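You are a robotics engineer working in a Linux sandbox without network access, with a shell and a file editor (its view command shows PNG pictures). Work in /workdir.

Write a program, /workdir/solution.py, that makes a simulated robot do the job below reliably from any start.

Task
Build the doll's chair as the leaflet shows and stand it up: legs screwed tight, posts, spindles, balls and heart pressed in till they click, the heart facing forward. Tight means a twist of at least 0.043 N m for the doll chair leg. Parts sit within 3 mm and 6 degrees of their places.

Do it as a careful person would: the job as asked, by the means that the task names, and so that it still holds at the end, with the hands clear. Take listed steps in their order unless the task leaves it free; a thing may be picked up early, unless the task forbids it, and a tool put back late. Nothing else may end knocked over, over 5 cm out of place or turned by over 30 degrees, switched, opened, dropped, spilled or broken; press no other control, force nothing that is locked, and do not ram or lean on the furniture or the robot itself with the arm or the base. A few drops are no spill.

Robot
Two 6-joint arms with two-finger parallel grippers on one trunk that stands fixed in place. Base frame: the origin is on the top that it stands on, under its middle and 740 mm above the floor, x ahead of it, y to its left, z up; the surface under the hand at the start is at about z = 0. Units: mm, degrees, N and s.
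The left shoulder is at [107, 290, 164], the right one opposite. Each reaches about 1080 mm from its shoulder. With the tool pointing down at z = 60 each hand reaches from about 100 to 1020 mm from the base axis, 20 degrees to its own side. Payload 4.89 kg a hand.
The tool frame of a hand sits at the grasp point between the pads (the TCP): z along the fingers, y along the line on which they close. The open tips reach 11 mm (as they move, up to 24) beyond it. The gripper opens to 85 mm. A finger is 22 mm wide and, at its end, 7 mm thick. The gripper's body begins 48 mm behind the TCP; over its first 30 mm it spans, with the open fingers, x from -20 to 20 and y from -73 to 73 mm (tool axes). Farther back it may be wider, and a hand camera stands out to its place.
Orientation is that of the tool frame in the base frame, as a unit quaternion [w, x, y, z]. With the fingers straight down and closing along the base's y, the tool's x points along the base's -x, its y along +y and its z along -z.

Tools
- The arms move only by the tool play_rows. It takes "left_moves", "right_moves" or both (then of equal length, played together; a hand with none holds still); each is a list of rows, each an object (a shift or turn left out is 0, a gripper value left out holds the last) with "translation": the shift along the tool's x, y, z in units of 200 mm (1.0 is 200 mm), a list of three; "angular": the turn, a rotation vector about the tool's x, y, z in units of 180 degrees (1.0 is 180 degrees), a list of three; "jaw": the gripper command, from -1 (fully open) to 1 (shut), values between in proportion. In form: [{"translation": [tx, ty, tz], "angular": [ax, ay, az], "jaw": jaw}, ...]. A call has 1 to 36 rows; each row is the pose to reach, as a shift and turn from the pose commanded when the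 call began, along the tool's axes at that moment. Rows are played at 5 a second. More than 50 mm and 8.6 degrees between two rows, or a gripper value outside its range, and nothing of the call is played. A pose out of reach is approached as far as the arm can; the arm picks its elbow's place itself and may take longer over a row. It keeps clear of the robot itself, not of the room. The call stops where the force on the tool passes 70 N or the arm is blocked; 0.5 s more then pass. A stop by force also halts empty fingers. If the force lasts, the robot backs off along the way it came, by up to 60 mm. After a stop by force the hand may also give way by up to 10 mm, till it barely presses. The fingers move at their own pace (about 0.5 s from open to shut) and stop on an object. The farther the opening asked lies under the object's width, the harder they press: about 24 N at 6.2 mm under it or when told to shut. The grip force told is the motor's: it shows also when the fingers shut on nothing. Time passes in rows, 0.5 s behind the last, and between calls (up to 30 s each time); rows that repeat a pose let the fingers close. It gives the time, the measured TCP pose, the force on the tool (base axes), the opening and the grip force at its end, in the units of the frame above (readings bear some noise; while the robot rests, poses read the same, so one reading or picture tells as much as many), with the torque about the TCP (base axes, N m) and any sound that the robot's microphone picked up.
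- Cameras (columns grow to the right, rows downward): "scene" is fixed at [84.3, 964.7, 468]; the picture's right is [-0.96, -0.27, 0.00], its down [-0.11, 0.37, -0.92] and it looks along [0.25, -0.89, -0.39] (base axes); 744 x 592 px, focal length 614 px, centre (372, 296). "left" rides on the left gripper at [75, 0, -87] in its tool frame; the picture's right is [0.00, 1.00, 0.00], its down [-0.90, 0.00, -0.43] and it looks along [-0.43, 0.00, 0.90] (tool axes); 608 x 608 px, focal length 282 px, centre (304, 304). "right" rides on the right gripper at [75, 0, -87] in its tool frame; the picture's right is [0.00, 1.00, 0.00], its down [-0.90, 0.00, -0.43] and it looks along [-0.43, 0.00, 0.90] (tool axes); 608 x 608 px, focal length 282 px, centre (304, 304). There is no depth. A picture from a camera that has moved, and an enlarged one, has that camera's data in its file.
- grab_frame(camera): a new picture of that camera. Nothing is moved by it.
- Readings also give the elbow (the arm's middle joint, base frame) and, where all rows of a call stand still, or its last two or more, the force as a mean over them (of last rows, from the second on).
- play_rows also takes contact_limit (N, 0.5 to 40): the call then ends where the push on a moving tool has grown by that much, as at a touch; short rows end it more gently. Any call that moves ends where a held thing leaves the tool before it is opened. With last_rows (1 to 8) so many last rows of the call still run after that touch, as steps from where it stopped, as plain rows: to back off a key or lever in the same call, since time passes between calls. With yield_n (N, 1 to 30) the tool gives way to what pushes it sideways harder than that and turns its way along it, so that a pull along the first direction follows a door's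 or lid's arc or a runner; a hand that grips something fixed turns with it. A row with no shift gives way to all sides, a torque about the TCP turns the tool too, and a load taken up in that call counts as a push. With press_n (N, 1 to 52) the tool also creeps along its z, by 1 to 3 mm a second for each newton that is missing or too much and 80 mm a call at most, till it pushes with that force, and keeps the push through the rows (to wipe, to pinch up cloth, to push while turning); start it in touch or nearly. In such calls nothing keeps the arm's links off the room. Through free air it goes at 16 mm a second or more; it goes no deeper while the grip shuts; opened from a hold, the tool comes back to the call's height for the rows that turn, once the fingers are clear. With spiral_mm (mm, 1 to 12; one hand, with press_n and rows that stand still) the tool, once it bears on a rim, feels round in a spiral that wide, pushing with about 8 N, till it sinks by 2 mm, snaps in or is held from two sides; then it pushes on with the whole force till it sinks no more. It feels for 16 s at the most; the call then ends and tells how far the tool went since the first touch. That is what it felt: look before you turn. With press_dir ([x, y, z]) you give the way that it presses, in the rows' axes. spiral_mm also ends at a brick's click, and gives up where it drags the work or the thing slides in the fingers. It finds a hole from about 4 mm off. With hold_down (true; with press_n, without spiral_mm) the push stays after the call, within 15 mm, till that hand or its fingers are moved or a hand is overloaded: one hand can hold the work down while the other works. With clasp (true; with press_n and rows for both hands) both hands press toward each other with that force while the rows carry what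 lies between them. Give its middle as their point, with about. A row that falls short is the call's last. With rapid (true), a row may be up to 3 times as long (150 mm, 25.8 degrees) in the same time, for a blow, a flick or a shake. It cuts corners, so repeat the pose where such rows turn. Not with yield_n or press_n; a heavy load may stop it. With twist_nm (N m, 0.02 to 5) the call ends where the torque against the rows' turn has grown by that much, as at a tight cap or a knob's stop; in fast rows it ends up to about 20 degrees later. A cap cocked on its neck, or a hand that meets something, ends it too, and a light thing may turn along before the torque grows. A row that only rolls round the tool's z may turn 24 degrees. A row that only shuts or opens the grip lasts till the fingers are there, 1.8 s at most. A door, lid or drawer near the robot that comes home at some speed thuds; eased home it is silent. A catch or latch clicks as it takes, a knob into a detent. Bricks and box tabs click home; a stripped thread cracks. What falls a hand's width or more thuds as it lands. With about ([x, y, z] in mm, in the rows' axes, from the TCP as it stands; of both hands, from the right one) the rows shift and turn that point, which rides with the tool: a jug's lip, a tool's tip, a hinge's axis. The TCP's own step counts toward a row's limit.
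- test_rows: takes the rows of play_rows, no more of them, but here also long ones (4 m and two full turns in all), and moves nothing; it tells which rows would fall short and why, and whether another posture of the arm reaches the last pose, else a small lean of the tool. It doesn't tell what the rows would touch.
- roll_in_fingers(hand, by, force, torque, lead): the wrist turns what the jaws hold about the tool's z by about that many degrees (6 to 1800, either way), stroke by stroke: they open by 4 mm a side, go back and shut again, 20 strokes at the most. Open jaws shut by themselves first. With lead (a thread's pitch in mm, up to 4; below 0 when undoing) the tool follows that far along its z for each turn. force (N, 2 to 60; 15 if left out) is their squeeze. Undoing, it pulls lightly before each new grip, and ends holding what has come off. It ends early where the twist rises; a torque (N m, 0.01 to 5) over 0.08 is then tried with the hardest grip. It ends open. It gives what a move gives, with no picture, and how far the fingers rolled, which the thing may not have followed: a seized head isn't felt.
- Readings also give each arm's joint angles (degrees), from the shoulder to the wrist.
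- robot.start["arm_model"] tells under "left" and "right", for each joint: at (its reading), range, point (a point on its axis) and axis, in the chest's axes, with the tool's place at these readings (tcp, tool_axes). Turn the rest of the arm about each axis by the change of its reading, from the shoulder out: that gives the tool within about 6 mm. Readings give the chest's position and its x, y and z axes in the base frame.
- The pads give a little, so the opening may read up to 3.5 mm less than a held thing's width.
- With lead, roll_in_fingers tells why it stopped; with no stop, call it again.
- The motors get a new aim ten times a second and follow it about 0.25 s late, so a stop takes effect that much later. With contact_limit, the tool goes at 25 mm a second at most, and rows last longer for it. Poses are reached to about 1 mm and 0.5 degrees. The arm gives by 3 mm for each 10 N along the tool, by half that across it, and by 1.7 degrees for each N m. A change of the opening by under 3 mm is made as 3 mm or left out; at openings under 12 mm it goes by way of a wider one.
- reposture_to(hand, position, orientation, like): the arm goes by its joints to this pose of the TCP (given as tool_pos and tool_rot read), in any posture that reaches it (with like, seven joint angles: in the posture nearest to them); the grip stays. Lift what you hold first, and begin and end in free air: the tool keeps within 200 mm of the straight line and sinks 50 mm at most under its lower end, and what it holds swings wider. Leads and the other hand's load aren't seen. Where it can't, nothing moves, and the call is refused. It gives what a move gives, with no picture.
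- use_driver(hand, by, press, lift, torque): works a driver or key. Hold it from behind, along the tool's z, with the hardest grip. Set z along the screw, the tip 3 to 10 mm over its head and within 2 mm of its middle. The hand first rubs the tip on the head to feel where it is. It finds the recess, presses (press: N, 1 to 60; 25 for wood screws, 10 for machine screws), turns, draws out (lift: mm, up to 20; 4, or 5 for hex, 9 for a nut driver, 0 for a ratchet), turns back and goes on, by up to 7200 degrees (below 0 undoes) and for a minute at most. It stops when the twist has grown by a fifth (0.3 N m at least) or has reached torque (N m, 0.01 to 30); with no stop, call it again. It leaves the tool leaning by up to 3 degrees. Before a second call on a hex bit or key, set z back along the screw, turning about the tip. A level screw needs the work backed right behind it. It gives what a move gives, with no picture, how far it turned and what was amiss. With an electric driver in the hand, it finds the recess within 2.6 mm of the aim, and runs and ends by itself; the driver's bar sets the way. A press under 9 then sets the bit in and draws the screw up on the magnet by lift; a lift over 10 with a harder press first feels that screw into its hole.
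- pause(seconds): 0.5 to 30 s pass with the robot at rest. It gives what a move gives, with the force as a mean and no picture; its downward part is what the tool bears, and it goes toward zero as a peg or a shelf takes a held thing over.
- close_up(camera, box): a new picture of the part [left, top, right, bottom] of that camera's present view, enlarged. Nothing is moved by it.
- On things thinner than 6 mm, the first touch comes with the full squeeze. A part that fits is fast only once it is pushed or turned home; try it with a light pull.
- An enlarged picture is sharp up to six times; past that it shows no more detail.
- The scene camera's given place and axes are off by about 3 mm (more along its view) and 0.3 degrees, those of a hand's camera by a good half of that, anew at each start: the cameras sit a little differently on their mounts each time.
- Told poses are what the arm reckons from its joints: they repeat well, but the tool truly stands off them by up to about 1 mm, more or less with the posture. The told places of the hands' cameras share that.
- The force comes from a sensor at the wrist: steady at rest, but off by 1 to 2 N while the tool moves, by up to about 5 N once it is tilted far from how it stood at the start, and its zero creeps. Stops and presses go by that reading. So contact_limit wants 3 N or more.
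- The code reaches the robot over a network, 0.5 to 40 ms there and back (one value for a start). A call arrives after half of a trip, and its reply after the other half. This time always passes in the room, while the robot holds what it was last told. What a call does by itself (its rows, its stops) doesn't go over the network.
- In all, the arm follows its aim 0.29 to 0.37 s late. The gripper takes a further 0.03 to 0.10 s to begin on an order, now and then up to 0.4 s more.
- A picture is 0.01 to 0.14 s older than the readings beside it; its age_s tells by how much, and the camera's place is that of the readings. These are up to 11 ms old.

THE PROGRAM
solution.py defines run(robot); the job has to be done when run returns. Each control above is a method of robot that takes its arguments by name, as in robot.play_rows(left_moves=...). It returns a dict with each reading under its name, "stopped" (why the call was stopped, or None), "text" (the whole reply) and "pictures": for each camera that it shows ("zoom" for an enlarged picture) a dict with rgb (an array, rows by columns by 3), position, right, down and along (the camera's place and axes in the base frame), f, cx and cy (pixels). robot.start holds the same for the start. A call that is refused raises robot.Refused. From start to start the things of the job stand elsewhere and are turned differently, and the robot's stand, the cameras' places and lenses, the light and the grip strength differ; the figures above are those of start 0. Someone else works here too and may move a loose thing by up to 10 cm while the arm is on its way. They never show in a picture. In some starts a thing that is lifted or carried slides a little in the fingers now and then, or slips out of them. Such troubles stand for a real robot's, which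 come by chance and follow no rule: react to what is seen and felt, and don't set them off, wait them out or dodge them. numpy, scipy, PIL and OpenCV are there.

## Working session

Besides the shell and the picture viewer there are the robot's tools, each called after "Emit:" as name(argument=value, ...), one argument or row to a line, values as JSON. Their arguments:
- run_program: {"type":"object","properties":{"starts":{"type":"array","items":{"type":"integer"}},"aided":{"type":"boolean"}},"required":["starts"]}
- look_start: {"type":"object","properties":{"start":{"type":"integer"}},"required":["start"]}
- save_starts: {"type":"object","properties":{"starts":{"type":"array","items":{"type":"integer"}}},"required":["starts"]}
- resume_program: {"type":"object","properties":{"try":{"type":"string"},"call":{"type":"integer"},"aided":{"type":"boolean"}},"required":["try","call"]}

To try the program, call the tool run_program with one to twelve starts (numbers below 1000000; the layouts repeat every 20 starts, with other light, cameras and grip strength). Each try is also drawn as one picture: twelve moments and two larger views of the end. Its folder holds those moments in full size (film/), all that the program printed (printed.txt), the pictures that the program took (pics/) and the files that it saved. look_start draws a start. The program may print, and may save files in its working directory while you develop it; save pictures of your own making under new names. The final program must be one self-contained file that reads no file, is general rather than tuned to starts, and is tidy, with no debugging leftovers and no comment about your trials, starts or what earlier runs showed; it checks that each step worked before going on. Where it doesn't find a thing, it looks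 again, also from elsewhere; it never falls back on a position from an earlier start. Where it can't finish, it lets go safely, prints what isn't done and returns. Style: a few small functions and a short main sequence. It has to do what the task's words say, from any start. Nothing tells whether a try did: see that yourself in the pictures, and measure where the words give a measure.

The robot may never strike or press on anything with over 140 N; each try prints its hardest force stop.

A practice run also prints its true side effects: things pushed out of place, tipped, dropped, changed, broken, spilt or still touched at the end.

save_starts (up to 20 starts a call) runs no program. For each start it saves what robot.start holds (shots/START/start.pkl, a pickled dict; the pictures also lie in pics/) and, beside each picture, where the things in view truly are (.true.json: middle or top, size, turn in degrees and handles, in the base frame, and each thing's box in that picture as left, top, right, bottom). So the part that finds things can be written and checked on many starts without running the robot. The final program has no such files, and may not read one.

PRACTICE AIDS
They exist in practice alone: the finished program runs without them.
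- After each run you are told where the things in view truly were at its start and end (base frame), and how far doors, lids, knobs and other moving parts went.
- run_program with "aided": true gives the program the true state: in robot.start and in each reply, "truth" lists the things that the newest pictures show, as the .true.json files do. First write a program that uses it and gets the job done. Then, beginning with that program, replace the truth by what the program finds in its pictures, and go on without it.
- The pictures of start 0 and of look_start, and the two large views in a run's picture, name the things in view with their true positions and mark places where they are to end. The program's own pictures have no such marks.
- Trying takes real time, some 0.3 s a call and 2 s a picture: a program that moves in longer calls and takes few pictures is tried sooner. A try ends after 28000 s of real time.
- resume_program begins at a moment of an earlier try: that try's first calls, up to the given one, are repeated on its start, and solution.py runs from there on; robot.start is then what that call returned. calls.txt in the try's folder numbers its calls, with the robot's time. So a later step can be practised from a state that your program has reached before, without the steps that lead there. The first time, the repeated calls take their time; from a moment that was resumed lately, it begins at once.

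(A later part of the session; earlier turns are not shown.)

```bash
cd /workdir; cat src/a*.py src/b*.py src/c*.py
```

```text
"""Builds the doll's chair: legs, turning it over, posts, spindles, top rail, balls and heart.

Lengths are in mm and angles in degrees. A pose is a 4 x 4 matrix in the base frame.
"""
from contextlib import suppress
from copy import copy
from dataclasses import dataclass, field
from functools import cache
from itertools import accumulate, product

import cv2
import numpy as np
from numpy.linalg import inv, norm
from scipy.ndimage import maximum_filter
from scipy.optimize import least_squares
from scipy.spatial.distance import cdist
from scipy.spatial.transform import Rotation


class Trouble(Exception):
    """A step did not work."""


# ---------------------------------------------------------------- geometry

X, Y, Z = np.eye(3)
DOWN = np.diag([-1.0, 1.0, -1.0, 1.0])


def pose(place=(0, 0, 0), axes=np.eye(3)):
    result = np.eye(4)
    result[:3, :3], result[:3, 3] = axes, place
    return result


def turn(axis, degrees=1.0):
    return pose(axes=cv2.Rodrigues(np.radians(degrees) * np.asarray(axis, float))[0])


def flat(place, yaw=0.0):
    return pose(place) @ turn(Z, yaw)


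def origin(frame):
    return frame[..., :3, 3]


def apply(frame, points):
    return np.asarray(points, float) @ frame[:3, :3].T + origin(frame)


def rotvec(frame):
    return Rotation.from_matrix(frame[:3, :3]).as_rotvec(degrees=True)


def heading(vector):
    return np.degrees(np.arctan2(vector[1], vector[0]))


def wrap(angle, period=360):
    return (angle + period / 2) % period - period / 2


def unit(vectors):
    return vectors / np.maximum(norm(vectors, axis=-1, keepdims=True), 1e-9)


def at(point, height):
    return np.array([point[0], point[1], height], float)


def lattice(xs, ys, zs=(0.0,)):
    return np.stack(np.meshgrid(xs, ys, zs, indexing="ij"), -1).reshape(-1, 3).astype(float)


def span(reach, step):
    return step * np.arange(-int(reach / step), int(reach / step) + 1)


def capsule(start, end, radius):
    """Rows of x, y, z, radius: spheres that fill a capsule."""
    count = int(np.ceil(norm(np.subtract(end, start)) / (0.7 * radius))) + 1
    return np.linspace([*start, radius], [*end, radius], count)


def carried(frame, spheres):
    return np.c_[apply(frame, spheres[:, :3]), spheres[:, 3]]


def lowest(spheres):
    return np.min(spheres[:, 2] - spheres[:, 3])


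def gap(some, others):
    """The least distance between two sets of spheres; infinite if they are far apart."""
    low, high = (some[:, :3] - some[:, 3:]).min(0) - 40, (some[:, :3] + some[:, 3:]).max(0) + 40
    others = others[np.all((others[:, :3] + others[:, 3:] > low) & (others[:, :3] - others[:, 3:] < high), axis=1)]
    return (cdist(some[:, :3], others[:, :3]) - some[:, 3:] - others[:, 3]).min(initial=np.inf)


# ---------------------------------------------------------------- the arm's shape

UPPER_ARM, FOREARM, SIDEWAYS, WRIST, HAND = 425, 392, 134, 100, 242
FINGERTIP = 23
JOINTS = [  # offset from the joint before, axis, and the capsules of the link that it turns
    ((0, 0, 0), Z, [((0, 0, -95), (0, 0, 20), 64)]),
    ((0, 138, 0), Y, [((0, -80, 0), (0, 5, 0), 84)] + [((0, y, 0), (0, y, UPPER_ARM), 61) for y in (-20, 20)]),
    ((0, -131, UPPER_ARM), Y, [((0, y, 0), (0, y, FOREARM - 10), 60) for y in (-20, 20)]),
    ((0, 0, FOREARM), -Y, [((0, 60, 0), (0, 120, 0), 50)]),
    ((0, 127, 0), -X, [((-15, 0, 0), (105, 0, 0), 50)]),
    ((WRIST, 0, 0), Y, [((0, -20, 0), (0, 145, 0), 42)]),
]
LINKS = [np.vstack([capsule(*shape) for shape in shapes]) for _, _, shapes in JOINTS]
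TOOL = pose((0, HAND, 0), np.c_[-X, Z, Y])


@cache
def hand_spheres(opening):
    """The camera and the fingers, in the tool frame."""
    shapes = [capsule((30, 0, -108), (60, 0, -108), 18), [(82, 0, -99, 33)]]
    for side in (-1, 1):
        pad = side * (opening / 2 + 4)
        shapes.append(capsule((0, side * 50, -66), (0, pad + side * 14, -32), 21))
        shapes += [capsule((x, pad, -14), (x, pad, FINGERTIP - 5), 5) for x in (-7, 0, 7)]
    return np.vstack(shapes)


class Chain:
    """Kinematics of one arm; the left one is the mirror image of the right one."""

    TURNING = [0, 1, 3, 4, 5, 6]

    def __init__(self, model, chest):
        self.mirror = np.diag([1, np.sign(model["axis"][0][2]), 1, 1])
        self.base = pose(np.add(model["point"][0], chest)) @ self.mirror
        self.low, self.high = np.array(model["range"])[self.TURNING].T

    def frames(self, angles):
        frames = [self.base]
        for (offset, axis, _), angle in zip(JOINTS, angles):
            frames.append(frames[-1] @ pose(offset) @ turn(axis, angle))
        return frames[1:] + [frames[-1] @ TOOL @ self.mirror]

    def tool(self, angles):
        return self.frames(angles)[-1]

    def solve(self, tool):
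        """Joint angles for a tool pose, clear of limits and singular postures, or None."""
        local = inv(self.base) @ tool @ self.mirror
        wrist = apply(local, -HAND * Z)
        if norm(wrist[:2]) < SIDEWAYS + 15:
            return None
        ahead = np.sqrt(wrist[:2] @ wrist[:2] - SIDEWAYS**2)
        pan = wrap(heading(wrist) - heading((ahead, SIDEWAYS)))
        rest = Rotation.from_matrix((turn(Z, -pan) @ local @ DOWN)[:3, :3])
        pitch, lean, roll = rest.as_euler("YXZ", degrees=True)
        reach = np.array([ahead, 0, wrist[2]]) - apply(turn(Y, pitch), WRIST * X)
        cosine = (reach @ reach - UPPER_ARM**2 - FOREARM**2) / (2 * UPPER_ARM * FOREARM)
        if abs(cosine) > 0.975 or abs(lean) > 76:
            return None
        elbow = np.degrees(np.arccos(cosine))
        inner = heading((UPPER_ARM + FOREARM * cosine, FOREARM * np.sqrt(1 - cosine**2)))
        lift = heading(reach[[2, 0]]) - inner
        angles = np.array([pan, lift, elbow, lift + elbow - pitch, 90 - lean, -roll])
        return angles if np.all((angles > self.low + 5) & (angles < self.high - 5)) else None


# ---------------------------------------------------------------- the kit

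TINTS = {  # log(red / green), log(blue / green), and by how much another tint may be nearer
    "white": (0.19, -0.06, 0.2), "pink": (0.62, 0.22, 0.1), "wood": (0.4, -0.38, 0.1),
    "red": (1.6, 0.3, 0.1), "blue": (-0.4, 0.4, 0.1),
}


def lathe(*profile):
    """Points on a turned shape, from pairs of height and radius."""
    angles = np.radians(np.arange(0, 360, 10))
    return np.vstack([np.c_[r * np.cos(angles), r * np.sin(angles), np.full(36, h)] for h, r in profile])


def spheres(points, radius):
    return np.c_[points, np.full(len(points), radius)]


def toppled(height, tilt, axis=Y):
    return pose(height * Z) @ turn(axis, tilt)


@dataclass(eq=False)
class Kind:
    """A sort of thing. Its frame has z upward as it stands, and starts at its lowest point."""

    name: str
    tint: str
    outline: np.ndarray  # points whose hull shows as its outline
    probes: np.ndarray  # points that show its tint
    bulk: np.ndarray  # spheres that fill it
    slots: tuple = ()  # kinds that stand in it, with their places
    round: bool = False
    fallen: tuple = (pose(),)  # the ways it may lie once it has fallen, the likeliest first
    profile: tuple = ()  # heights and radii that tell its ends apart then
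    head: tuple = ()  # outlines by which to take it,
    foot: tuple = ()  # and to tell how it lies in the hand
    grip: float = 0  # height at which the pads take it,
    depth: float = 0  # and how far beyond the TCP
    girth: tuple = (0, 0)  # its size there, along x and y
    bore: float = 0  # radius of its hole
    peg: float = 0  # how far it sinks to be home,
    entry: float = 3  # and how far freely once it has found its hole
    aside: tuple = ()  # how far beside its hole to hold it so that the hole is in sight,
    spot: tuple = ()  # and to set it on firm ground, if there is none there

    @property
    def long(self):
        return self.grip > 50

    @property
    def length(self):
        return np.max(self.bulk[:, 2] + self.bulk[:, 3])

    @property
    def middle(self):
        return (self.outline.min(0) + self.outline.max(0)) / 2

    def sides(self, frame):
        """The straight pieces of its profile, as they show from above on both sides of its axis."""
        pieces, across = zip(self.profile, self.profile[1:]), unit(np.cross(frame[2, :3], Z))
        return [piece @ np.array([Z, side]) for piece, side in product(pieces, (across, -across))]


def rod(name, tint, radius, length, aside):
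    stud, collar = radius / 2 + 1, ((10, radius + 1.5), (14, radius + 1.5))
    neck, tip = (130, radius - 0.3), ((130, 0.59 * radius), (length - 4, 0.59 * radius), (length, 0.59 * radius - 1.5))
    return Kind(
        name, tint, lathe((12, radius), neck), lattice([0], [0], (50, 90, 125)),
        capsule(radius * Z, (length - radius) * Z, radius), round=True, fallen=(toppled(radius + 1.5, 90.7),),
        profile=((2, stud), (10, stud), *collar, (18, radius), (123, neck[1]), neck, *tip),
        head=(lathe(*collar), lathe(neck), lathe(*tip)), foot=(lathe(*collar),),
        grip=118, girth=(2 * radius,) * 2, bore=stud + 0.4, peg=10, aside=(0, aside))


def holder(name, length, width, slots=()):
    x, y = length / 2, width / 2
    return Kind(
        name, "wood", lattice((-x, x), (-y, y), (0, 20)), lattice((9 - x, 9, x - 9), (8 - y, y - 8), [20]),
        spheres(lattice(np.linspace(8 - x, x - 8, 12), np.linspace(8 - y, y - 8, 7), [11]), 10), slots)


LOBES = [apply(pose((x, 0, 30)) @ turn(X, 90), lathe((-4, 8), (4, 8))) for x in (-8, 8)]
BEAD = lathe((8, 5.8), *((17 + 9 * np.sin(angle), 9 * np.cos(angle)) for angle in np.radians(range(-30, 90, 10))))
RAIL_HOLES = lattice((-63, 63, 0), [0], [28])

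LEG = Kind(
    "leg", "wood", lathe((10, 9), (25, 9.5), (48, 9.5), (110, 7)), lattice([0], [0], (50, 80, 105)),
    capsule(9 * Z, 103 * Z, 9), round=True, fallen=(toppled(10.5, 91.8),),
    profile=((1, 3), (10, 3), (10, 9.5), (34.5, 9.5), (40.5, 7), (46.5, 9.5), (110, 7), (110, 0)),
    head=(lathe((110, 7)), lathe((75, 8.4), (110, 7))), foot=(lathe((10, 9.5), (25, 9.5)),),
    grip=94, girth=(16.5, 16.5), bore=5.5, peg=10, aside=(14, 0))
POST = rod("post", "pink", 6, 142, aside=18)
SPINDLE = rod("spindle", "white", 4, 138, aside=37)
RAIL = Kind(
    "top rail", "pink", lattice((-76, 76), (-8, 8), (0, 28)), lattice((-48, -20, 20, 48), [0], [20]),
    spheres(lattice(span(68, 8.5), [0], (9, 20)), 9),
    head=(lattice((-76, 76), (-8, 8), [28]), lathe((28, 4.2)) - 63 * X), foot=(lathe((28, 4.2)) - 63 * X,),
    grip=14, depth=13, girth=(152, 16), peg=12, entry=8, aside=(58, 32), spot=(10, 0))
BALL = Kind(
    "ball", "white", BEAD, lattice((-9, 0, 9), (-9, 0, 9), [17]), spheres([17 * Z], 9), round=True,
    fallen=(toppled(5.5, 79),), profile=((0, 0), (0, 2.5), (1.5, 3.5), (8, 3.5), (8, 5.8)), head=(BEAD,), foot=(BEAD,),
    grip=17, depth=17, girth=(18, 18), bore=4.2, peg=8, aside=(12, 0))
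HEART = Kind(
    "heart", "red", np.vstack(LOBES + [lathe((8, 6))]), lattice((-8, 0, 8), [0], [26]),
    spheres(lattice(span(12, 6), [0], (24, 33)), 5), fallen=(toppled(6, 93, X), toppled(2, 64)),
    profile=((0, 0), (0, 1.8), (1.5, 2.8), (8, 2.8), (8, 6), (13, 4.3)),
    head=(np.vstack(LOBES),), foot=(LOBES[0], lattice([-14.9], (-3.5, 3.5), [25.9])),
    grip=28, depth=12, girth=(32, 8), bore=3.4, peg=8, aside=(20, 0))
HOLDERS = [
    holder("leg holder", 110, 110, [(LEG, place) for place in lattice((-30, 30), (-30, 30), [10])]),
    holder("spindle holder", 170, 90, [(POST, (-45, 25, 10)), (POST, (45, 25, 10)), (SPINDLE, (0, 25, 10))]
           + [(SPINDLE, (x, -25, 10)) for x in (-67.5, -22.5, 22.5, 67.5)]),
    holder("knob holder", 140, 44),
]

# The seat's frame is in its middle: x along the row of holes, y to the back, z up once it stands.
SEAT = Kind(
    "seat", "pink", lattice((-76, 76), (-68, 68), (-9, 9)), lattice((-32, 32), (-45, 35)),
    spheres(lattice(span(66, 13), span(58, 14)), 11), girth=(18, 18))
OVER = turn(X, 180)
UPTURNED, STANDING = pose(9 * Z) @ OVER, pose(109 * Z)
RAIL_PLACE = np.array([0, 55, 129])
PLAN = (  # each part with its frame on the finished chair, in the leaflet's order
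    [(LEG, pose(place) @ OVER) for place in lattice((-55, 55), (30, -48), [1])]
    + [(POST, pose((x, 55, -1))) for x in (63, -63)]
    + [(SPINDLE, pose((x, 55, -1))) for x in span(42, 21)]
    + [(RAIL, pose(RAIL_PLACE))]
    + [(kind, pose(RAIL_PLACE + hole - 8 * Z)) for kind, hole in zip((BALL, BALL, HEART), RAIL_HOLES)]
)


@dataclass(eq=False)
class Part:
    kind: Kind
    frame: np.ndarray
    fitted: list = field(default_factory=list)  # items of the plan that it bears

    @property
    def upright(self):
        return self.frame[2, 2] > 0.7

    @property
    def bulk(self):
        return np.vstack([self.kind.bulk] + [carried(socket, kind.bulk) for kind, socket in self.fitted])
```

```bash
cd /workdir; cat src/d*.py src/e*.py
```

```text
# ---------------------------------------------------------------- seeing

TABLE = ((60, 660), (-420, 760))  # the x and y within which things are looked for
GROUNDS = (0, 20, 118)  # the tops of the table, the holders and the standing seat


class Picture:
    def __init__(self, shot, correction):
        self.told = pose(shot["position"], np.c_[shot["right"], shot["down"], shot["along"]])
        self.camera = self.told @ correction
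        self.focal, self.centre = shot["f"], np.array([shot["cx"], shot["cy"]]) - 0.5
        self.rgb = np.ascontiguousarray(shot["rgb"], np.uint8)
        self.light = np.log(self.rgb.astype(np.float32) + 8)
        smooth = cv2.GaussianBlur(self.light, (0, 0), 1)
        self.chroma, self.level = smooth[..., [0, 2]] - smooth[..., [1]], smooth.mean(-1)
        unlike = {name: norm(self.chroma - tint[:2], axis=-1) for name, tint in TINTS.items()}
        nearest, lit = np.min(list(unlike.values()), 0), smooth.max(-1) > 3.6
        self.tints = {name: lit & (unlike[name] < nearest + tint[2]) for name, tint in TINTS.items()}
        self.tints["uneven"] = cv2.morphologyEx(self.level, cv2.MORPH_GRADIENT, np.ones((17, 17))) > 0.1
        self.edge_maps = {}

    def project(self, points):
        local = apply(inv(self.camera), points)
        return self.centre + self.focal * local[..., :2] / np.maximum(local[..., 2:], 1)

    def rays(self, pixels):
        return np.c_[(pixels - self.centre) / self.focal, np.ones(len(pixels))] @ self.camera[:3, :3].T

    def on_level(self, pixels, height):
        rays, eye = self.rays(pixels), origin(self.camera)
        return eye + rays * (height - eye[2]) / rays[:, 2:]

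    def shows(self, points):
        pixels = self.project(points)
        return np.all((pixels > 3) & (pixels < np.array(self.rgb.shape[1::-1]) - 4), axis=-1)

    def sample(self, image, points):
        pixels = np.rint(self.project(points)).clip(0, np.array(image.shape[1::-1]) - 1).astype(int)
        return image[pixels[..., 1], pixels[..., 0]]

    def tinted(self, tint, points):
        return self.sample(self.tints[tint], points)

    def stands_out(self, points, radius):
        """The share of a ring round each point that differs from it in colour."""
        ring = self.sample(self.chroma, points + lathe((0, radius))[::4, None])
        return self.shows(points) * (norm(ring - self.sample(self.chroma, points), axis=-1) > 0.17).mean(0)

    def ridge(self, kind, points, along):
        """Whether points seem to lie on a rod that runs some way: in its tint, and set off from the ground."""
        side = unit(np.cross(along, points - origin(self.camera))) * kind.girth[0] / 2
        flanks, red = points + np.multiply.outer([[1.1, 1.6], [-1.1, -1.6]], side), self.light[..., 0]
        ground = self.sample(self.chroma, flanks[:, 1])
        unlike = (norm(self.sample(self.chroma, points) - ground, axis=-1) > 0.17).all(0)
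        if kind.tint == "white":  # not the table between two things
            unlike &= norm(ground[0] - ground[1], axis=-1) < 0.17
        else:  # not a shadow
            unlike &= self.sample(red, points) > self.sample(red, flanks[:, 1]).max(0) - 0.35
        lighter = (self.sample(self.level, points) - self.sample(self.level, flanks).min(1) > 0.17).all(0)
        return self.shows(points) & self.tinted(kind.tint, points) & (lighter | unlike)

    def without(self, bulk):
        """This picture with no tints where some spheres are."""
        result, free = copy(self), np.ones(self.level.shape, np.uint8)
        for sphere in bulk[self.shows(bulk[:, :3])]:
            radius = (sphere[3] + 4) * self.focal / apply(inv(self.camera), sphere[:3])[2]
            cv2.circle(free, self.project(sphere[:3]).astype(int).tolist(), int(radius), 0, -1)
        result.tints = {name: mask & (free > 0) for name, mask in self.tints.items()}
        return result

    def edges(self, blur, faint):
        """Edges as complex numbers of twice their angle, near 1 in size unless their contrast is faint."""
        blur = 2 ** round(np.log2(np.clip(blur, 1, 16)))
        if (blur, faint) not in self.edge_maps:
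            down, right = np.gradient(cv2.GaussianBlur(self.light, (0, 0), blur) * blur, axis=(0, 1))
            power = cv2.dilate((right**2 + down**2).sum(-1), np.ones((2 * blur + 1,) * 2)) + faint**2
            self.edge_maps[blur, faint] = np.pad((((right + 1j * down) ** 2).sum(-1) / power)[1:-1, 1:-1], 1)
        return self.edge_maps[blur, faint]

    def rim(self, cloud, count):
        """Points spread along a shape's outline, and the edges to expect at them."""
        pixels = self.project(cloud)
        loop = cv2.convexHull(pixels.astype(np.float32), returnPoints=False).ravel()
        loop = np.r_[loop, loop[0]]
        sides = np.diff(pixels[loop], axis=0) @ [1, 1j]
        run = np.r_[0, np.cumsum(abs(sides))]
        side, share = np.divmod(np.interp((np.arange(count) + 0.5) * run[-1] / count, run, range(len(run))), 1)
        side = side.astype(int)
        points = cloud[loop[side]] + (cloud[loop[side + 1]] - cloud[loop[side]]) * share[:, None]
        return points, -np.exp(2j * np.angle(sides[side]))

    def match(self, outline, frames, slack, count=48, faint=0.02):
        """How well the outline shows, up to 1, at each of some neighbouring frames."""
        middle = frames[len(frames) // 2]
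        points, expected = self.rim(apply(middle, outline), count)
        edges = self.edges(slack * self.focal / norm(points.mean(0) - origin(self.camera)), faint)
        return (self.sample(edges, spread(frames, apply(inv(middle), points))) / expected).real.mean(-1)


def spread(frames, points):
    return points @ frames[:, :3, :3].transpose(0, 2, 1) + origin(frames)[:, None]


def slides(frame, steps, pivot):
    """A frame slid over the table, by rows of two shifts and a turn about one of its points."""
    level = flat(apply(frame, pivot), heading(frame[:, 1]) - 90)
    motions = np.tile(np.eye(4), (len(steps), 1, 1))
    motions[:, :2, 3] = steps[:, :2]
    motions[:, :3, :3] = Rotation.from_rotvec(steps * Z, degrees=True).as_matrix()
    return level @ motions @ inv(level) @ frame


def refine(picture, outlines, frame, reach):
    """The frame at which the outlines show best, and how well. reach: two shifts and a turn."""
    ranges = [np.linspace(-r, r, 13) if r else [0] for r in reach]
    pivot, fits = np.mean([shape.mean(0) for shape in outlines], 0), []

    def trial(middle, scale):
        frames, slack = slides(middle, scale * lattice(*ranges), pivot), scale * max(reach[:2]) / 10
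        return frames, np.mean([picture.match(shape, frames, slack, 72) for shape in outlines], 0)

    starts, rough = trial(frame, 1)
    peaks = np.flatnonzero(rough == maximum_filter(rough.reshape(list(map(len, ranges))), 3).ravel())
    for peak in {len(starts) // 2, *peaks[np.argsort(-rough[peaks])[:4]]}:
        best = starts[peak]
        for scale in (1 / 4, 1 / 16, 1 / 48)[:2 + (max(reach[:2]) > 9)]:
            frames, scores = trial(best, scale)
            best = frames[scores.argmax()]
        fits.append((rough[peak] / 2 + scores.max(), best, scores.max()))
    return max(fits, key=lambda fit: fit[0])[1:]


def rate(pictures, kind, frames, slack):
    """How well several pictures agree that a thing is at each of some neighbouring frames."""
    probes = spread(frames, kind.probes)
    shown = np.array([picture.shows(probes).all(-1) for picture in pictures])
    weights = shown * np.array([picture.tinted(kind.tint, probes).mean(-1) for picture in pictures])
    likely = weights.sum(0) > 0.55 * shown.sum(0)
    total = np.zeros(len(frames))
    for picture, weight in zip(pictures, weights[:, likely]):
        if weight.any():
            total[likely] += weight * picture.match(kind.outline, frames[likely], slack)
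    return total / (shown.sum(0) + 0.5)


def credit(pictures, kind, frame):
    """How well a thing shows near a frame, where each picture may place it a little differently."""
    near = slides(frame, lattice(span(5, 0.7), span(5, 0.7)), 0 * Z)
    seeing = [picture for picture in pictures if picture.shows(apply(frame, kind.probes)).all()]
    slack = np.ptp(kind.outline, axis=0).max() / 80
    return sum(rate([picture], kind, near, slack).max() for picture in seeing) / (len(seeing) + 0.5)


def agreement(pictures, tint, points):
    """The share of the pictures of some points that show them in a tint."""
    shown = np.array([picture.shows(points) for picture in pictures])
    return (shown & [picture.tinted(tint, points) for picture in pictures]).sum(0) / np.maximum(shown.sum(0), 1)


def scan(pictures, kind, attitude, count, area=TABLE):
    """The likeliest frames for a thing that lies in the given attitude, best first."""
    size = np.ptp(apply(attitude, kind.outline)[:, :2], axis=0).max()
    step, tile = (4, 120) if np.ptp(kind.outline[:, 1]) > 40 else (2, 60)
    middle, tint = kind.probes.mean(0), "white" if attitude is STANDING else kind.tint  # the painted heart
    cells = lattice(*(np.arange(*limits, step) for limits in area), [apply(attitude, middle)[2]])
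    cells = cells[agreement(pictures, tint, cells) > 0.3]
    if kind.tint == "white":
        cells = cells[agreement(pictures, "uneven", cells) > 0.6]
    tiles = (cells[:, :2] // tile) @ [1000, 1]
    yaws = [0] if kind.round and attitude[2, 2] > 0.9 else np.arange(0, 180, 150 * step / size)
    found = []
    for number in np.unique(tiles):
        here = cells[tiles == number]
        seeing = [picture for picture in pictures if picture.shows(here).any()]
        alone = np.max([picture.stands_out(here, 0.7 * size + 10) for picture in seeing], 0).clip(tint == "white")
        for yaw in yaws:
            frames = np.tile(turn(Z, yaw) @ attitude, (len(here), 1, 1))
            frames[:, :3, 3] += here - apply(frames[0], middle)
            ratings = alone * rate(seeing, kind, frames, 0.75 * step)
            found += [(ratings[i], alone[i], frames[i]) for i in np.argsort(-ratings)[:20] if ratings[i] > 0.1]
    best = []
    for _, alone, frame in sorted(found, key=lambda item: -item[0]):
        if len(best) < 7 * count and all(norm(apply(frame - other, middle)) > max(size / 3, 18) for _, other in best):
            best.append((alone * credit(pictures, kind, frame), frame))
    return [frame for _, frame in sorted(best, key=lambda item: -item[0])[:count]]


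def strokes(picture, kind):
    """The pixels at both ends of whatever looks like a rod of some kind."""
    size = picture.rgb.shape[0] // 2
    points = picture.on_level(2 * lattice(range(size), range(size))[:, 1::-1], 30)
    mask = np.any([picture.ridge(kind, points, apply(turn(Z, way), X)) for way in range(0, 180, 45)], 0)
    lines = cv2.HoughLinesP(np.uint8(mask.reshape(size, size)), 1, 0.01, 22, minLineLength=25, maxLineGap=10)
    return [] if lines is None else 2 * lines.reshape(-1, 2, 2)


def stray_rods(shop, pictures, kind, least):
    """Frames for rods that lie or lean anyhow, if so many pictures show them and no earlier one does; best first."""
    def votes(views, ends):
        return sum(view.ridge(kind, np.linspace(*ends, 20), ends[1] - ends[0]).mean(0) ** 2 for view in views)

    grounds, rises, _ = lattice(GROUNDS, span(kind.length, 2)).T
    heights = np.c_[grounds + rises.clip(0), grounds - rises.clip(None, 0)] + kind.fallen[0][2, 3]
    found, frames = [], []
    for picture in pictures:
        for pixels in strokes(picture, kind):
            ends = picture.on_level(pixels, heights[..., None]).swapaxes(0, 1)
            share = norm(ends[1] - ends[0], axis=1) / kind.length
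            merits = (votes(pictures, ends) + 0.3 * (rises == 0)) * np.sqrt(share) * (share < 1.06)
            resting = ends.mean(0) + np.sign(rises)[:, None] * (ends[1] - ends[0]) / 2
            merits[np.abs(shop.ground(resting) - grounds) > 5] *= 0.6
            found.append((merits.max(), ends[:, merits.argmax()]))
    for merit, ends in sorted(found, key=lambda item: -item[0]):
        middle, along = ends.mean(0), unit(ends[1] - ends[0]) * (1 if ends[1, 2] > ends[0, 2] else -1)
        new = all(norm(origin(old) - middle) > 60 for old in frames)
        if merit > least and new and votes(shop.earlier, ends) < 0.5:
            frames.append(flat(middle, heading(along)) @ turn(Y, np.degrees(np.arccos(along[2]))))
    return [frame @ pose(-kind.length / 2 * Z) for frame in frames]


def triangulate(first, second, corners):
    """Where some corners of a picture are in space, by a neighbouring picture; NaN where that is unsure."""
    greys = [cv2.cvtColor(picture.rgb, cv2.COLOR_RGB2GRAY) for picture in (first, second)]
    guess = second.project(first.on_level(corners, 60)).astype(np.float32)
    options = dict(winSize=(13, 13), maxLevel=3, flags=cv2.OPTFLOW_USE_INITIAL_FLOW)
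    there = cv2.calcOpticalFlowPyrLK(*greys, corners, guess, **options)[0]
    eye, rays, others = origin(first.camera), first.rays(corners), second.rays(there)
    normals = np.cross(others, np.cross(rays, others))
    points = eye + rays * (normals @ (origin(second.camera) - eye) / (np.sum(normals * rays, 1) + 1e-12))[:, None]
    sound = second.shows(points) & (norm(second.project(points) - there, axis=1) < 2)
    return np.where(sound[:, None], points, np.nan)


def raised_points(first, second, third):
    """Points above the table on which three neighbouring pictures agree."""
    corners = cv2.goodFeaturesToTrack(cv2.cvtColor(first.rgb, cv2.COLOR_RGB2GRAY), 1000, 0.003, 6)[:, 0]
    points, again = triangulate(first, second, corners), triangulate(first, third, corners)
    points = points[(norm(points - again, axis=1) < 8) & (points[:, 2] > 12) & (points[:, 2] < 300)]
    return points[(cdist(points, points) < 30).sum(1) > 1]


# ---------------------------------------------------------------- moving

PARKED = np.array([65, -42, 92, 50, 90, 0.0])
ELBOW_ROOM = 28  # what the robot keeps between its own parts
MAST = np.vstack([capsule((0, 0, 30), (0, 0, 70), 55), capsule((-8, 0, 105), (-160, 0, 830), 24)])
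UNSEEN = np.vstack([capsule((x, -900, z), (x, 900, z), radius)  # the space ahead into which the hands do not look
                    for x, z, radius in ((700, 180, 110), (865, 300, 200), (865, 450, 200), (865, 600, 200))])
NOTHING = np.empty((0, 4))
BACKED = pose(-55 * Z)  # a hand drawn back from its grip


def glide(start, end, step=45, swing=8):
    """Poses along a straight way."""
    twist, shift = rotvec(inv(start) @ end), origin(end) - origin(start)
    count = int(np.ceil(max(1, norm(shift) / step, norm(twist) / swing)))
    return [pose(shift * share) @ start @ turn(twist, share) for share in np.arange(1, count + 1) / count]


class Arm:
    def __init__(self, shop, name):
        self.shop, self.name = shop, name
        self.chain = Chain(shop.state["arm_model"][name], shop.state["chest position"])
        self.aim = self.tool
        self.correction = np.eye(4)  # of the camera's told place
        self.lens = Picture(shop.robot.grab_frame(camera=name)["pictures"][name], self.correction)
        self.lens.camera = inv(self.tool) @ self.lens.camera
        self.load = self.hold = self.source = None  # the part in hand, its frame in the tool's, where it was taken
        self.tried = []  # poses at which it has reached for parts

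    def read(self, key):
        return np.array(self.shop.state[f"{self.name}_{key}"], float)

    @property
    def tool(self):
        return pose(self.read("tool_pos"), Rotation.from_quat(np.roll(self.read("tool_rot"), -1)).as_matrix())

    @property
    def here(self):
        return pose(origin(self.tool), self.aim[:3, :3])

    @property
    def angles(self):
        return self.read("joint angles")[Chain.TURNING]

    @property
    def opening(self):
        return float(self.read("grip_width"))

    # -- pictures

    def zoom(self, box):
        return Picture(self.shop.robot.close_up(camera=self.name, box=box)["pictures"]["zoom"], self.correction)

    def sees(self, frame, points):
        return self.lens.shows(apply(inv(self.tool) @ frame, points)).all()

    def look(self, points, margin):
        """An enlarged picture of some points and so many mm round them."""
        local, size = apply(inv(self.tool), points), self.lens.rgb.shape[0]
        pixels = self.lens.project(local[:, None] + lattice((-margin, margin), (-margin, margin))).reshape(-1, 2)
        half = int(np.clip(np.ptp(pixels, axis=0).max() / 2 + 4, 50, size // 2))
        column, row = ((pixels.min(0) + pixels.max(0)) / 2).clip(half, size - half).astype(int).tolist()
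        return self.zoom([column - half, row - half, column + half, row + half])

    # -- plain moves

    def rows(self, poses, start):
        steps = [inv(start) @ target for target in poses]
        return [{"translation": (origin(s) / 200).tolist(), "angular": (rotvec(s) / 180).tolist()} for s in steps]

    def play(self, poses, opening=None, **options):
        """Go through the poses; true if a limit among the options ended that early."""
        start = self.here
        for first in range(0, len(poses), 36):
            rows = self.rows(poses[first:first + 36], start)
            if opening is not None:
                rows[0]["jaw"] = 1 - 2 * opening / 85
            reply = self.shop.call("play_rows", **{f"{self.name}_moves": rows}, **options)
            start = self.aim = poses[first:first + 36][-1]
            stopped = reply["stopped"] or ("out of reach" in reply["text"] and "out of reach")
            if stopped:
                rolled = self.aim @ turn(Z, heading((inv(self.aim) @ self.tool)[:, 0]))
                if norm(rotvec(inv(self.aim) @ self.tool)) > 1:
                    self.aim = rolled if norm(rotvec(inv(rolled) @ self.tool)) < 1.5 else self.tool
                break
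        self.check_load()
        if stopped and not {"contact_limit", "twist_nm"} & set(options):
            raise Trouble(f"the {self.name} arm was stopped: {stopped}")
        return bool(stopped)

    def move(self, target, step=45, rest=1, **options):
        return self.play(glide(self.here, target, step) + [target] * rest, **options)

    def shift(self, by, **options):
        return self.move(pose(by) @ self.here, **options)

    def ease(self, target, step=5, rest=2):
        """Go slowly through what should be free air."""
        if self.move(target, step, rest, contact_limit=6):
            raise Trouble(f"the {self.name} hand met something on its way")

    def settle(self, target):
        """Go to a pose as exactly as the arm can."""
        for _ in range(3):
            self.move(target, rest=2)
            if np.abs(origin(target - self.tool)).max() < 0.7:
                break

    def touch(self, depth):
        """Go down gently; true if something was met."""
        return self.shift(-depth * Z, step=2, rest=0, contact_limit=3)

    def press(self, force):
        self.play([self.here] * 4, press_n=force, press_dir=(-self.aim[2, :3]).tolist())

    def roll(self, degrees, step=22, **options):
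        shares = np.linspace(0, 1, int(abs(degrees) / step) + 2)[1:]
        return self.play([self.here @ turn(Z, degrees * share) for share in [*shares, 1]], **options)

    # -- holding

    def grasp(self, part, width):
        self.play([self.here], opening=0)
        if abs(self.opening - width) > 4.5:
            self.play([self.here], opening=width + 16)
            raise Trouble(f"the fingers missed the {part.kind.name}")
        self.load, self.hold, self.source = part, inv(self.tool) @ part.frame, part.frame

    def check_load(self):
        if self.load:
            part, self.load.frame = self.load, self.tool @ self.hold
            if self.opening < min(part.kind.girth) / 2:
                self.load = None
                raise Trouble(f"the {part.kind.name} slipped out of the fingers")

    def release(self, by=10):
        self.load = None
        self.play([self.here], opening=min(self.opening + by, 85))

    def let_go(self, by=10):
        if self.load:
            self.release(by)
        self.move(self.here @ BACKED, step=20, rest=0)

    # -- moves that keep clear of things

    @property
    def burden(self):
        return carried(self.hold, self.load.bulk) if self.load else NOTHING

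    def links(self, angles, opening, load=NOTHING):
        shapes = LINKS + [np.vstack([hand_spheres(round(opening)), load])]
        return [carried(frame, shape) for frame, shape in zip(self.chain.frames(angles), shapes)]

    def bulk(self, angles):
        """The space that the other arm must leave to this one."""
        return np.vstack(self.links(angles, 50)) + [0, 0, 0, ELBOW_ROOM]

    def room(self, angles, obstacles, opening, load=NOTHING, margin=0):
        """The least clearance of the arm in a posture."""
        if angles is None:
            return -np.inf
        links = self.links(angles, opening, load)
        outer = np.vstack(links[2:])
        own = min(gap(np.vstack(links[3:]), np.vstack(links[:2])), gap(links[6], links[2])) - ELBOW_ROOM
        return min(own, gap(links[1], obstacles), min(gap(outer, obstacles), lowest(outer)) - margin)

    def sweep(self, start, end):
        """Postures between two others, a row apart."""
        tools = [self.chain.tool(angles) for angles in np.linspace(start, end, 9)]
        pace = max(max(norm(origin(b - a)) / 44, norm(rotvec(inv(a) @ b)) / 7.7) for a, b in zip(tools, tools[1:]))
        return list(np.linspace(start, end, int(8 * pace) + 2))

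    def route(self, target, opening, margin=18):
        """Postures that lead to a pose: straight out as far as needed, across, and straight in; or none."""
        goal, obstacles, load = self.chain.solve(target), self.shop.obstacles(self), self.burden
        if goal is None:
            return []

        def room(angles, spare=0):
            return self.room(angles, obstacles, opening, load, spare)

        def ladder(angles, way, give):
            least, tool, rungs = min(room(angles) - give, 0), self.chain.tool(angles), [angles]
            while len(rungs) < 10 and room(above := self.chain.solve(pose(40 * len(rungs) * way) @ tool)) > least:
                rungs.append(above)
            return [rungs[:count] for count in range(1, len(rungs) + 1) if room(rungs[count - 1], margin) > 0]

        ups = ladder(self.angles, Z, 3) or ladder(self.angles, -self.aim[:3, 2], 3) or ladder(self.angles, Z, 15)
        downs = ladder(goal, Z, 3) or ladder(goal, -target[:3, 2], 3)
        ends = sorted(product(ups, downs), key=lambda pair: sum(map(len, pair)))
        detours = [[]] + [[np.r_[pan, -25, 85, 60, 90, goal[5]]] for pan in (goal[0], self.angles[0], 20)]
        detours.append([np.r_[pan, PARKED[1:5], goal[5]] for pan in (self.angles[0], goal[0])])
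        for detour, (up, down) in product(detours, ends):
            corners = [up[-1], *detour, down[-1]]
            across = [angles for pair in zip(corners, corners[1:]) for angles in self.sweep(*pair)]
            if all(room(angles, margin) > 0 for angles in across):
                return (up + across + down[::-1])[1:]
        return []

    def travel(self, target, opening=None):
        postures = self.route(target, opening or self.opening) or self.route(target, opening or self.opening, 6)
        if not postures:
            raise Trouble(f"the {self.name} arm has no free way to {origin(target).round()}")
        self.play([self.chain.tool(angles) for angles in postures] + [target] * 4, opening)

    @property
    def parked(self):
        return np.abs(self.angles - PARKED)[:5].max() < 3

    def fold(self, pan):
        self.travel(self.chain.tool(np.r_[pan, PARKED[1:5], np.clip(self.angles[5] + 40, -150, 150)]))

    def park(self):
        if not self.parked:
            self.fold(PARKED[0])

    def unfold(self):
        """Bring an arm that reaches backward over its shoulder into the forward posture."""
        frames = self.chain.frames(self.angles)
        if apply(inv(frames[0]), origin(frames[5]))[0] < 70:
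            for angles in np.linspace(self.angles, np.r_[self.angles[0], PARKED[1:5], self.angles[5]], 4)[1:]:
                tool = self.chain.tool(angles)
                turned = np.roll(Rotation.from_matrix(tool[:3, :3]).as_quat(), 1)
                self.shop.call("reposture_to", hand=self.name, position=origin(tool).tolist(),
                               orientation=turned.tolist(), like=np.insert(angles, 2, 0).tolist())
            self.aim = tool


class Shop:
    """The robot and what it knows of the table."""

    def __init__(self, robot):
        self.robot, self.state = robot, robot.start
        self.arms = self.left, self.right = Arm(self, "left"), Arm(self, "right")
        self.seat = Part(SEAT, UPTURNED)
        self.parts = []
        self.begun = None  # a part that is in its hole but not yet home
        self.holders = {}  # where each holder was last seen clearly
        self.clutter = NOTHING
        self.earlier = []  # pictures of the table from before any trouble
        self.clicked = False

    def call(self, control, **arguments):
        self.state = getattr(self.robot, control)(**arguments)
        self.clicked |= any(sound in self.state["text"].partition("heard")[2] for sound in ("snap", "click"))
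        return self.state

    @property
    def to_do(self):
        return PLAN[len(self.seat.fitted):]

    @property
    def next(self):
        return self.to_do[0][0] if self.to_do else None

    def lacks(self, kind):
        needed = [SEAT] + [item[0] for item in self.to_do]
        return needed.count(kind) > sum(part.kind is kind for part in self.parts)

    def other(self, arm):
        return self.right if arm is self.left else self.left

    def use(self, arm):
        """Get the other arm out of this one's way."""
        self.other(arm).park()
        return arm

    @property
    def known(self):
        return np.vstack([MAST] + [carried(part.frame, part.bulk) for part in self.parts])

    @property
    def boards(self):
        return [part for part in self.parts if not part.kind.grip]

    def ground(self, points):
        """The height of what lies under some points: the table, a holder or the seat."""
        heights = np.zeros(len(points))
        for board in self.boards:
            over = np.abs(apply(inv(board.frame), points)) < board.kind.outline.max(0)
            heights[over[:, 0] & over[:, 1]] = apply(board.frame, board.kind.outline)[:, 2].max()
        return heights

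    def things(self, *but):
        return np.vstack([MAST, self.clutter] + [carried(p.frame, p.bulk) for p in self.parts if p not in but])

    def obstacles(self, arm, *but, planned=False):
        """What an arm must keep clear of; when planning ahead, the other one counts as parked."""
        other = self.other(arm)
        return np.vstack([self.things(arm.load, *but), other.bulk(PARKED if planned else other.angles)])
```

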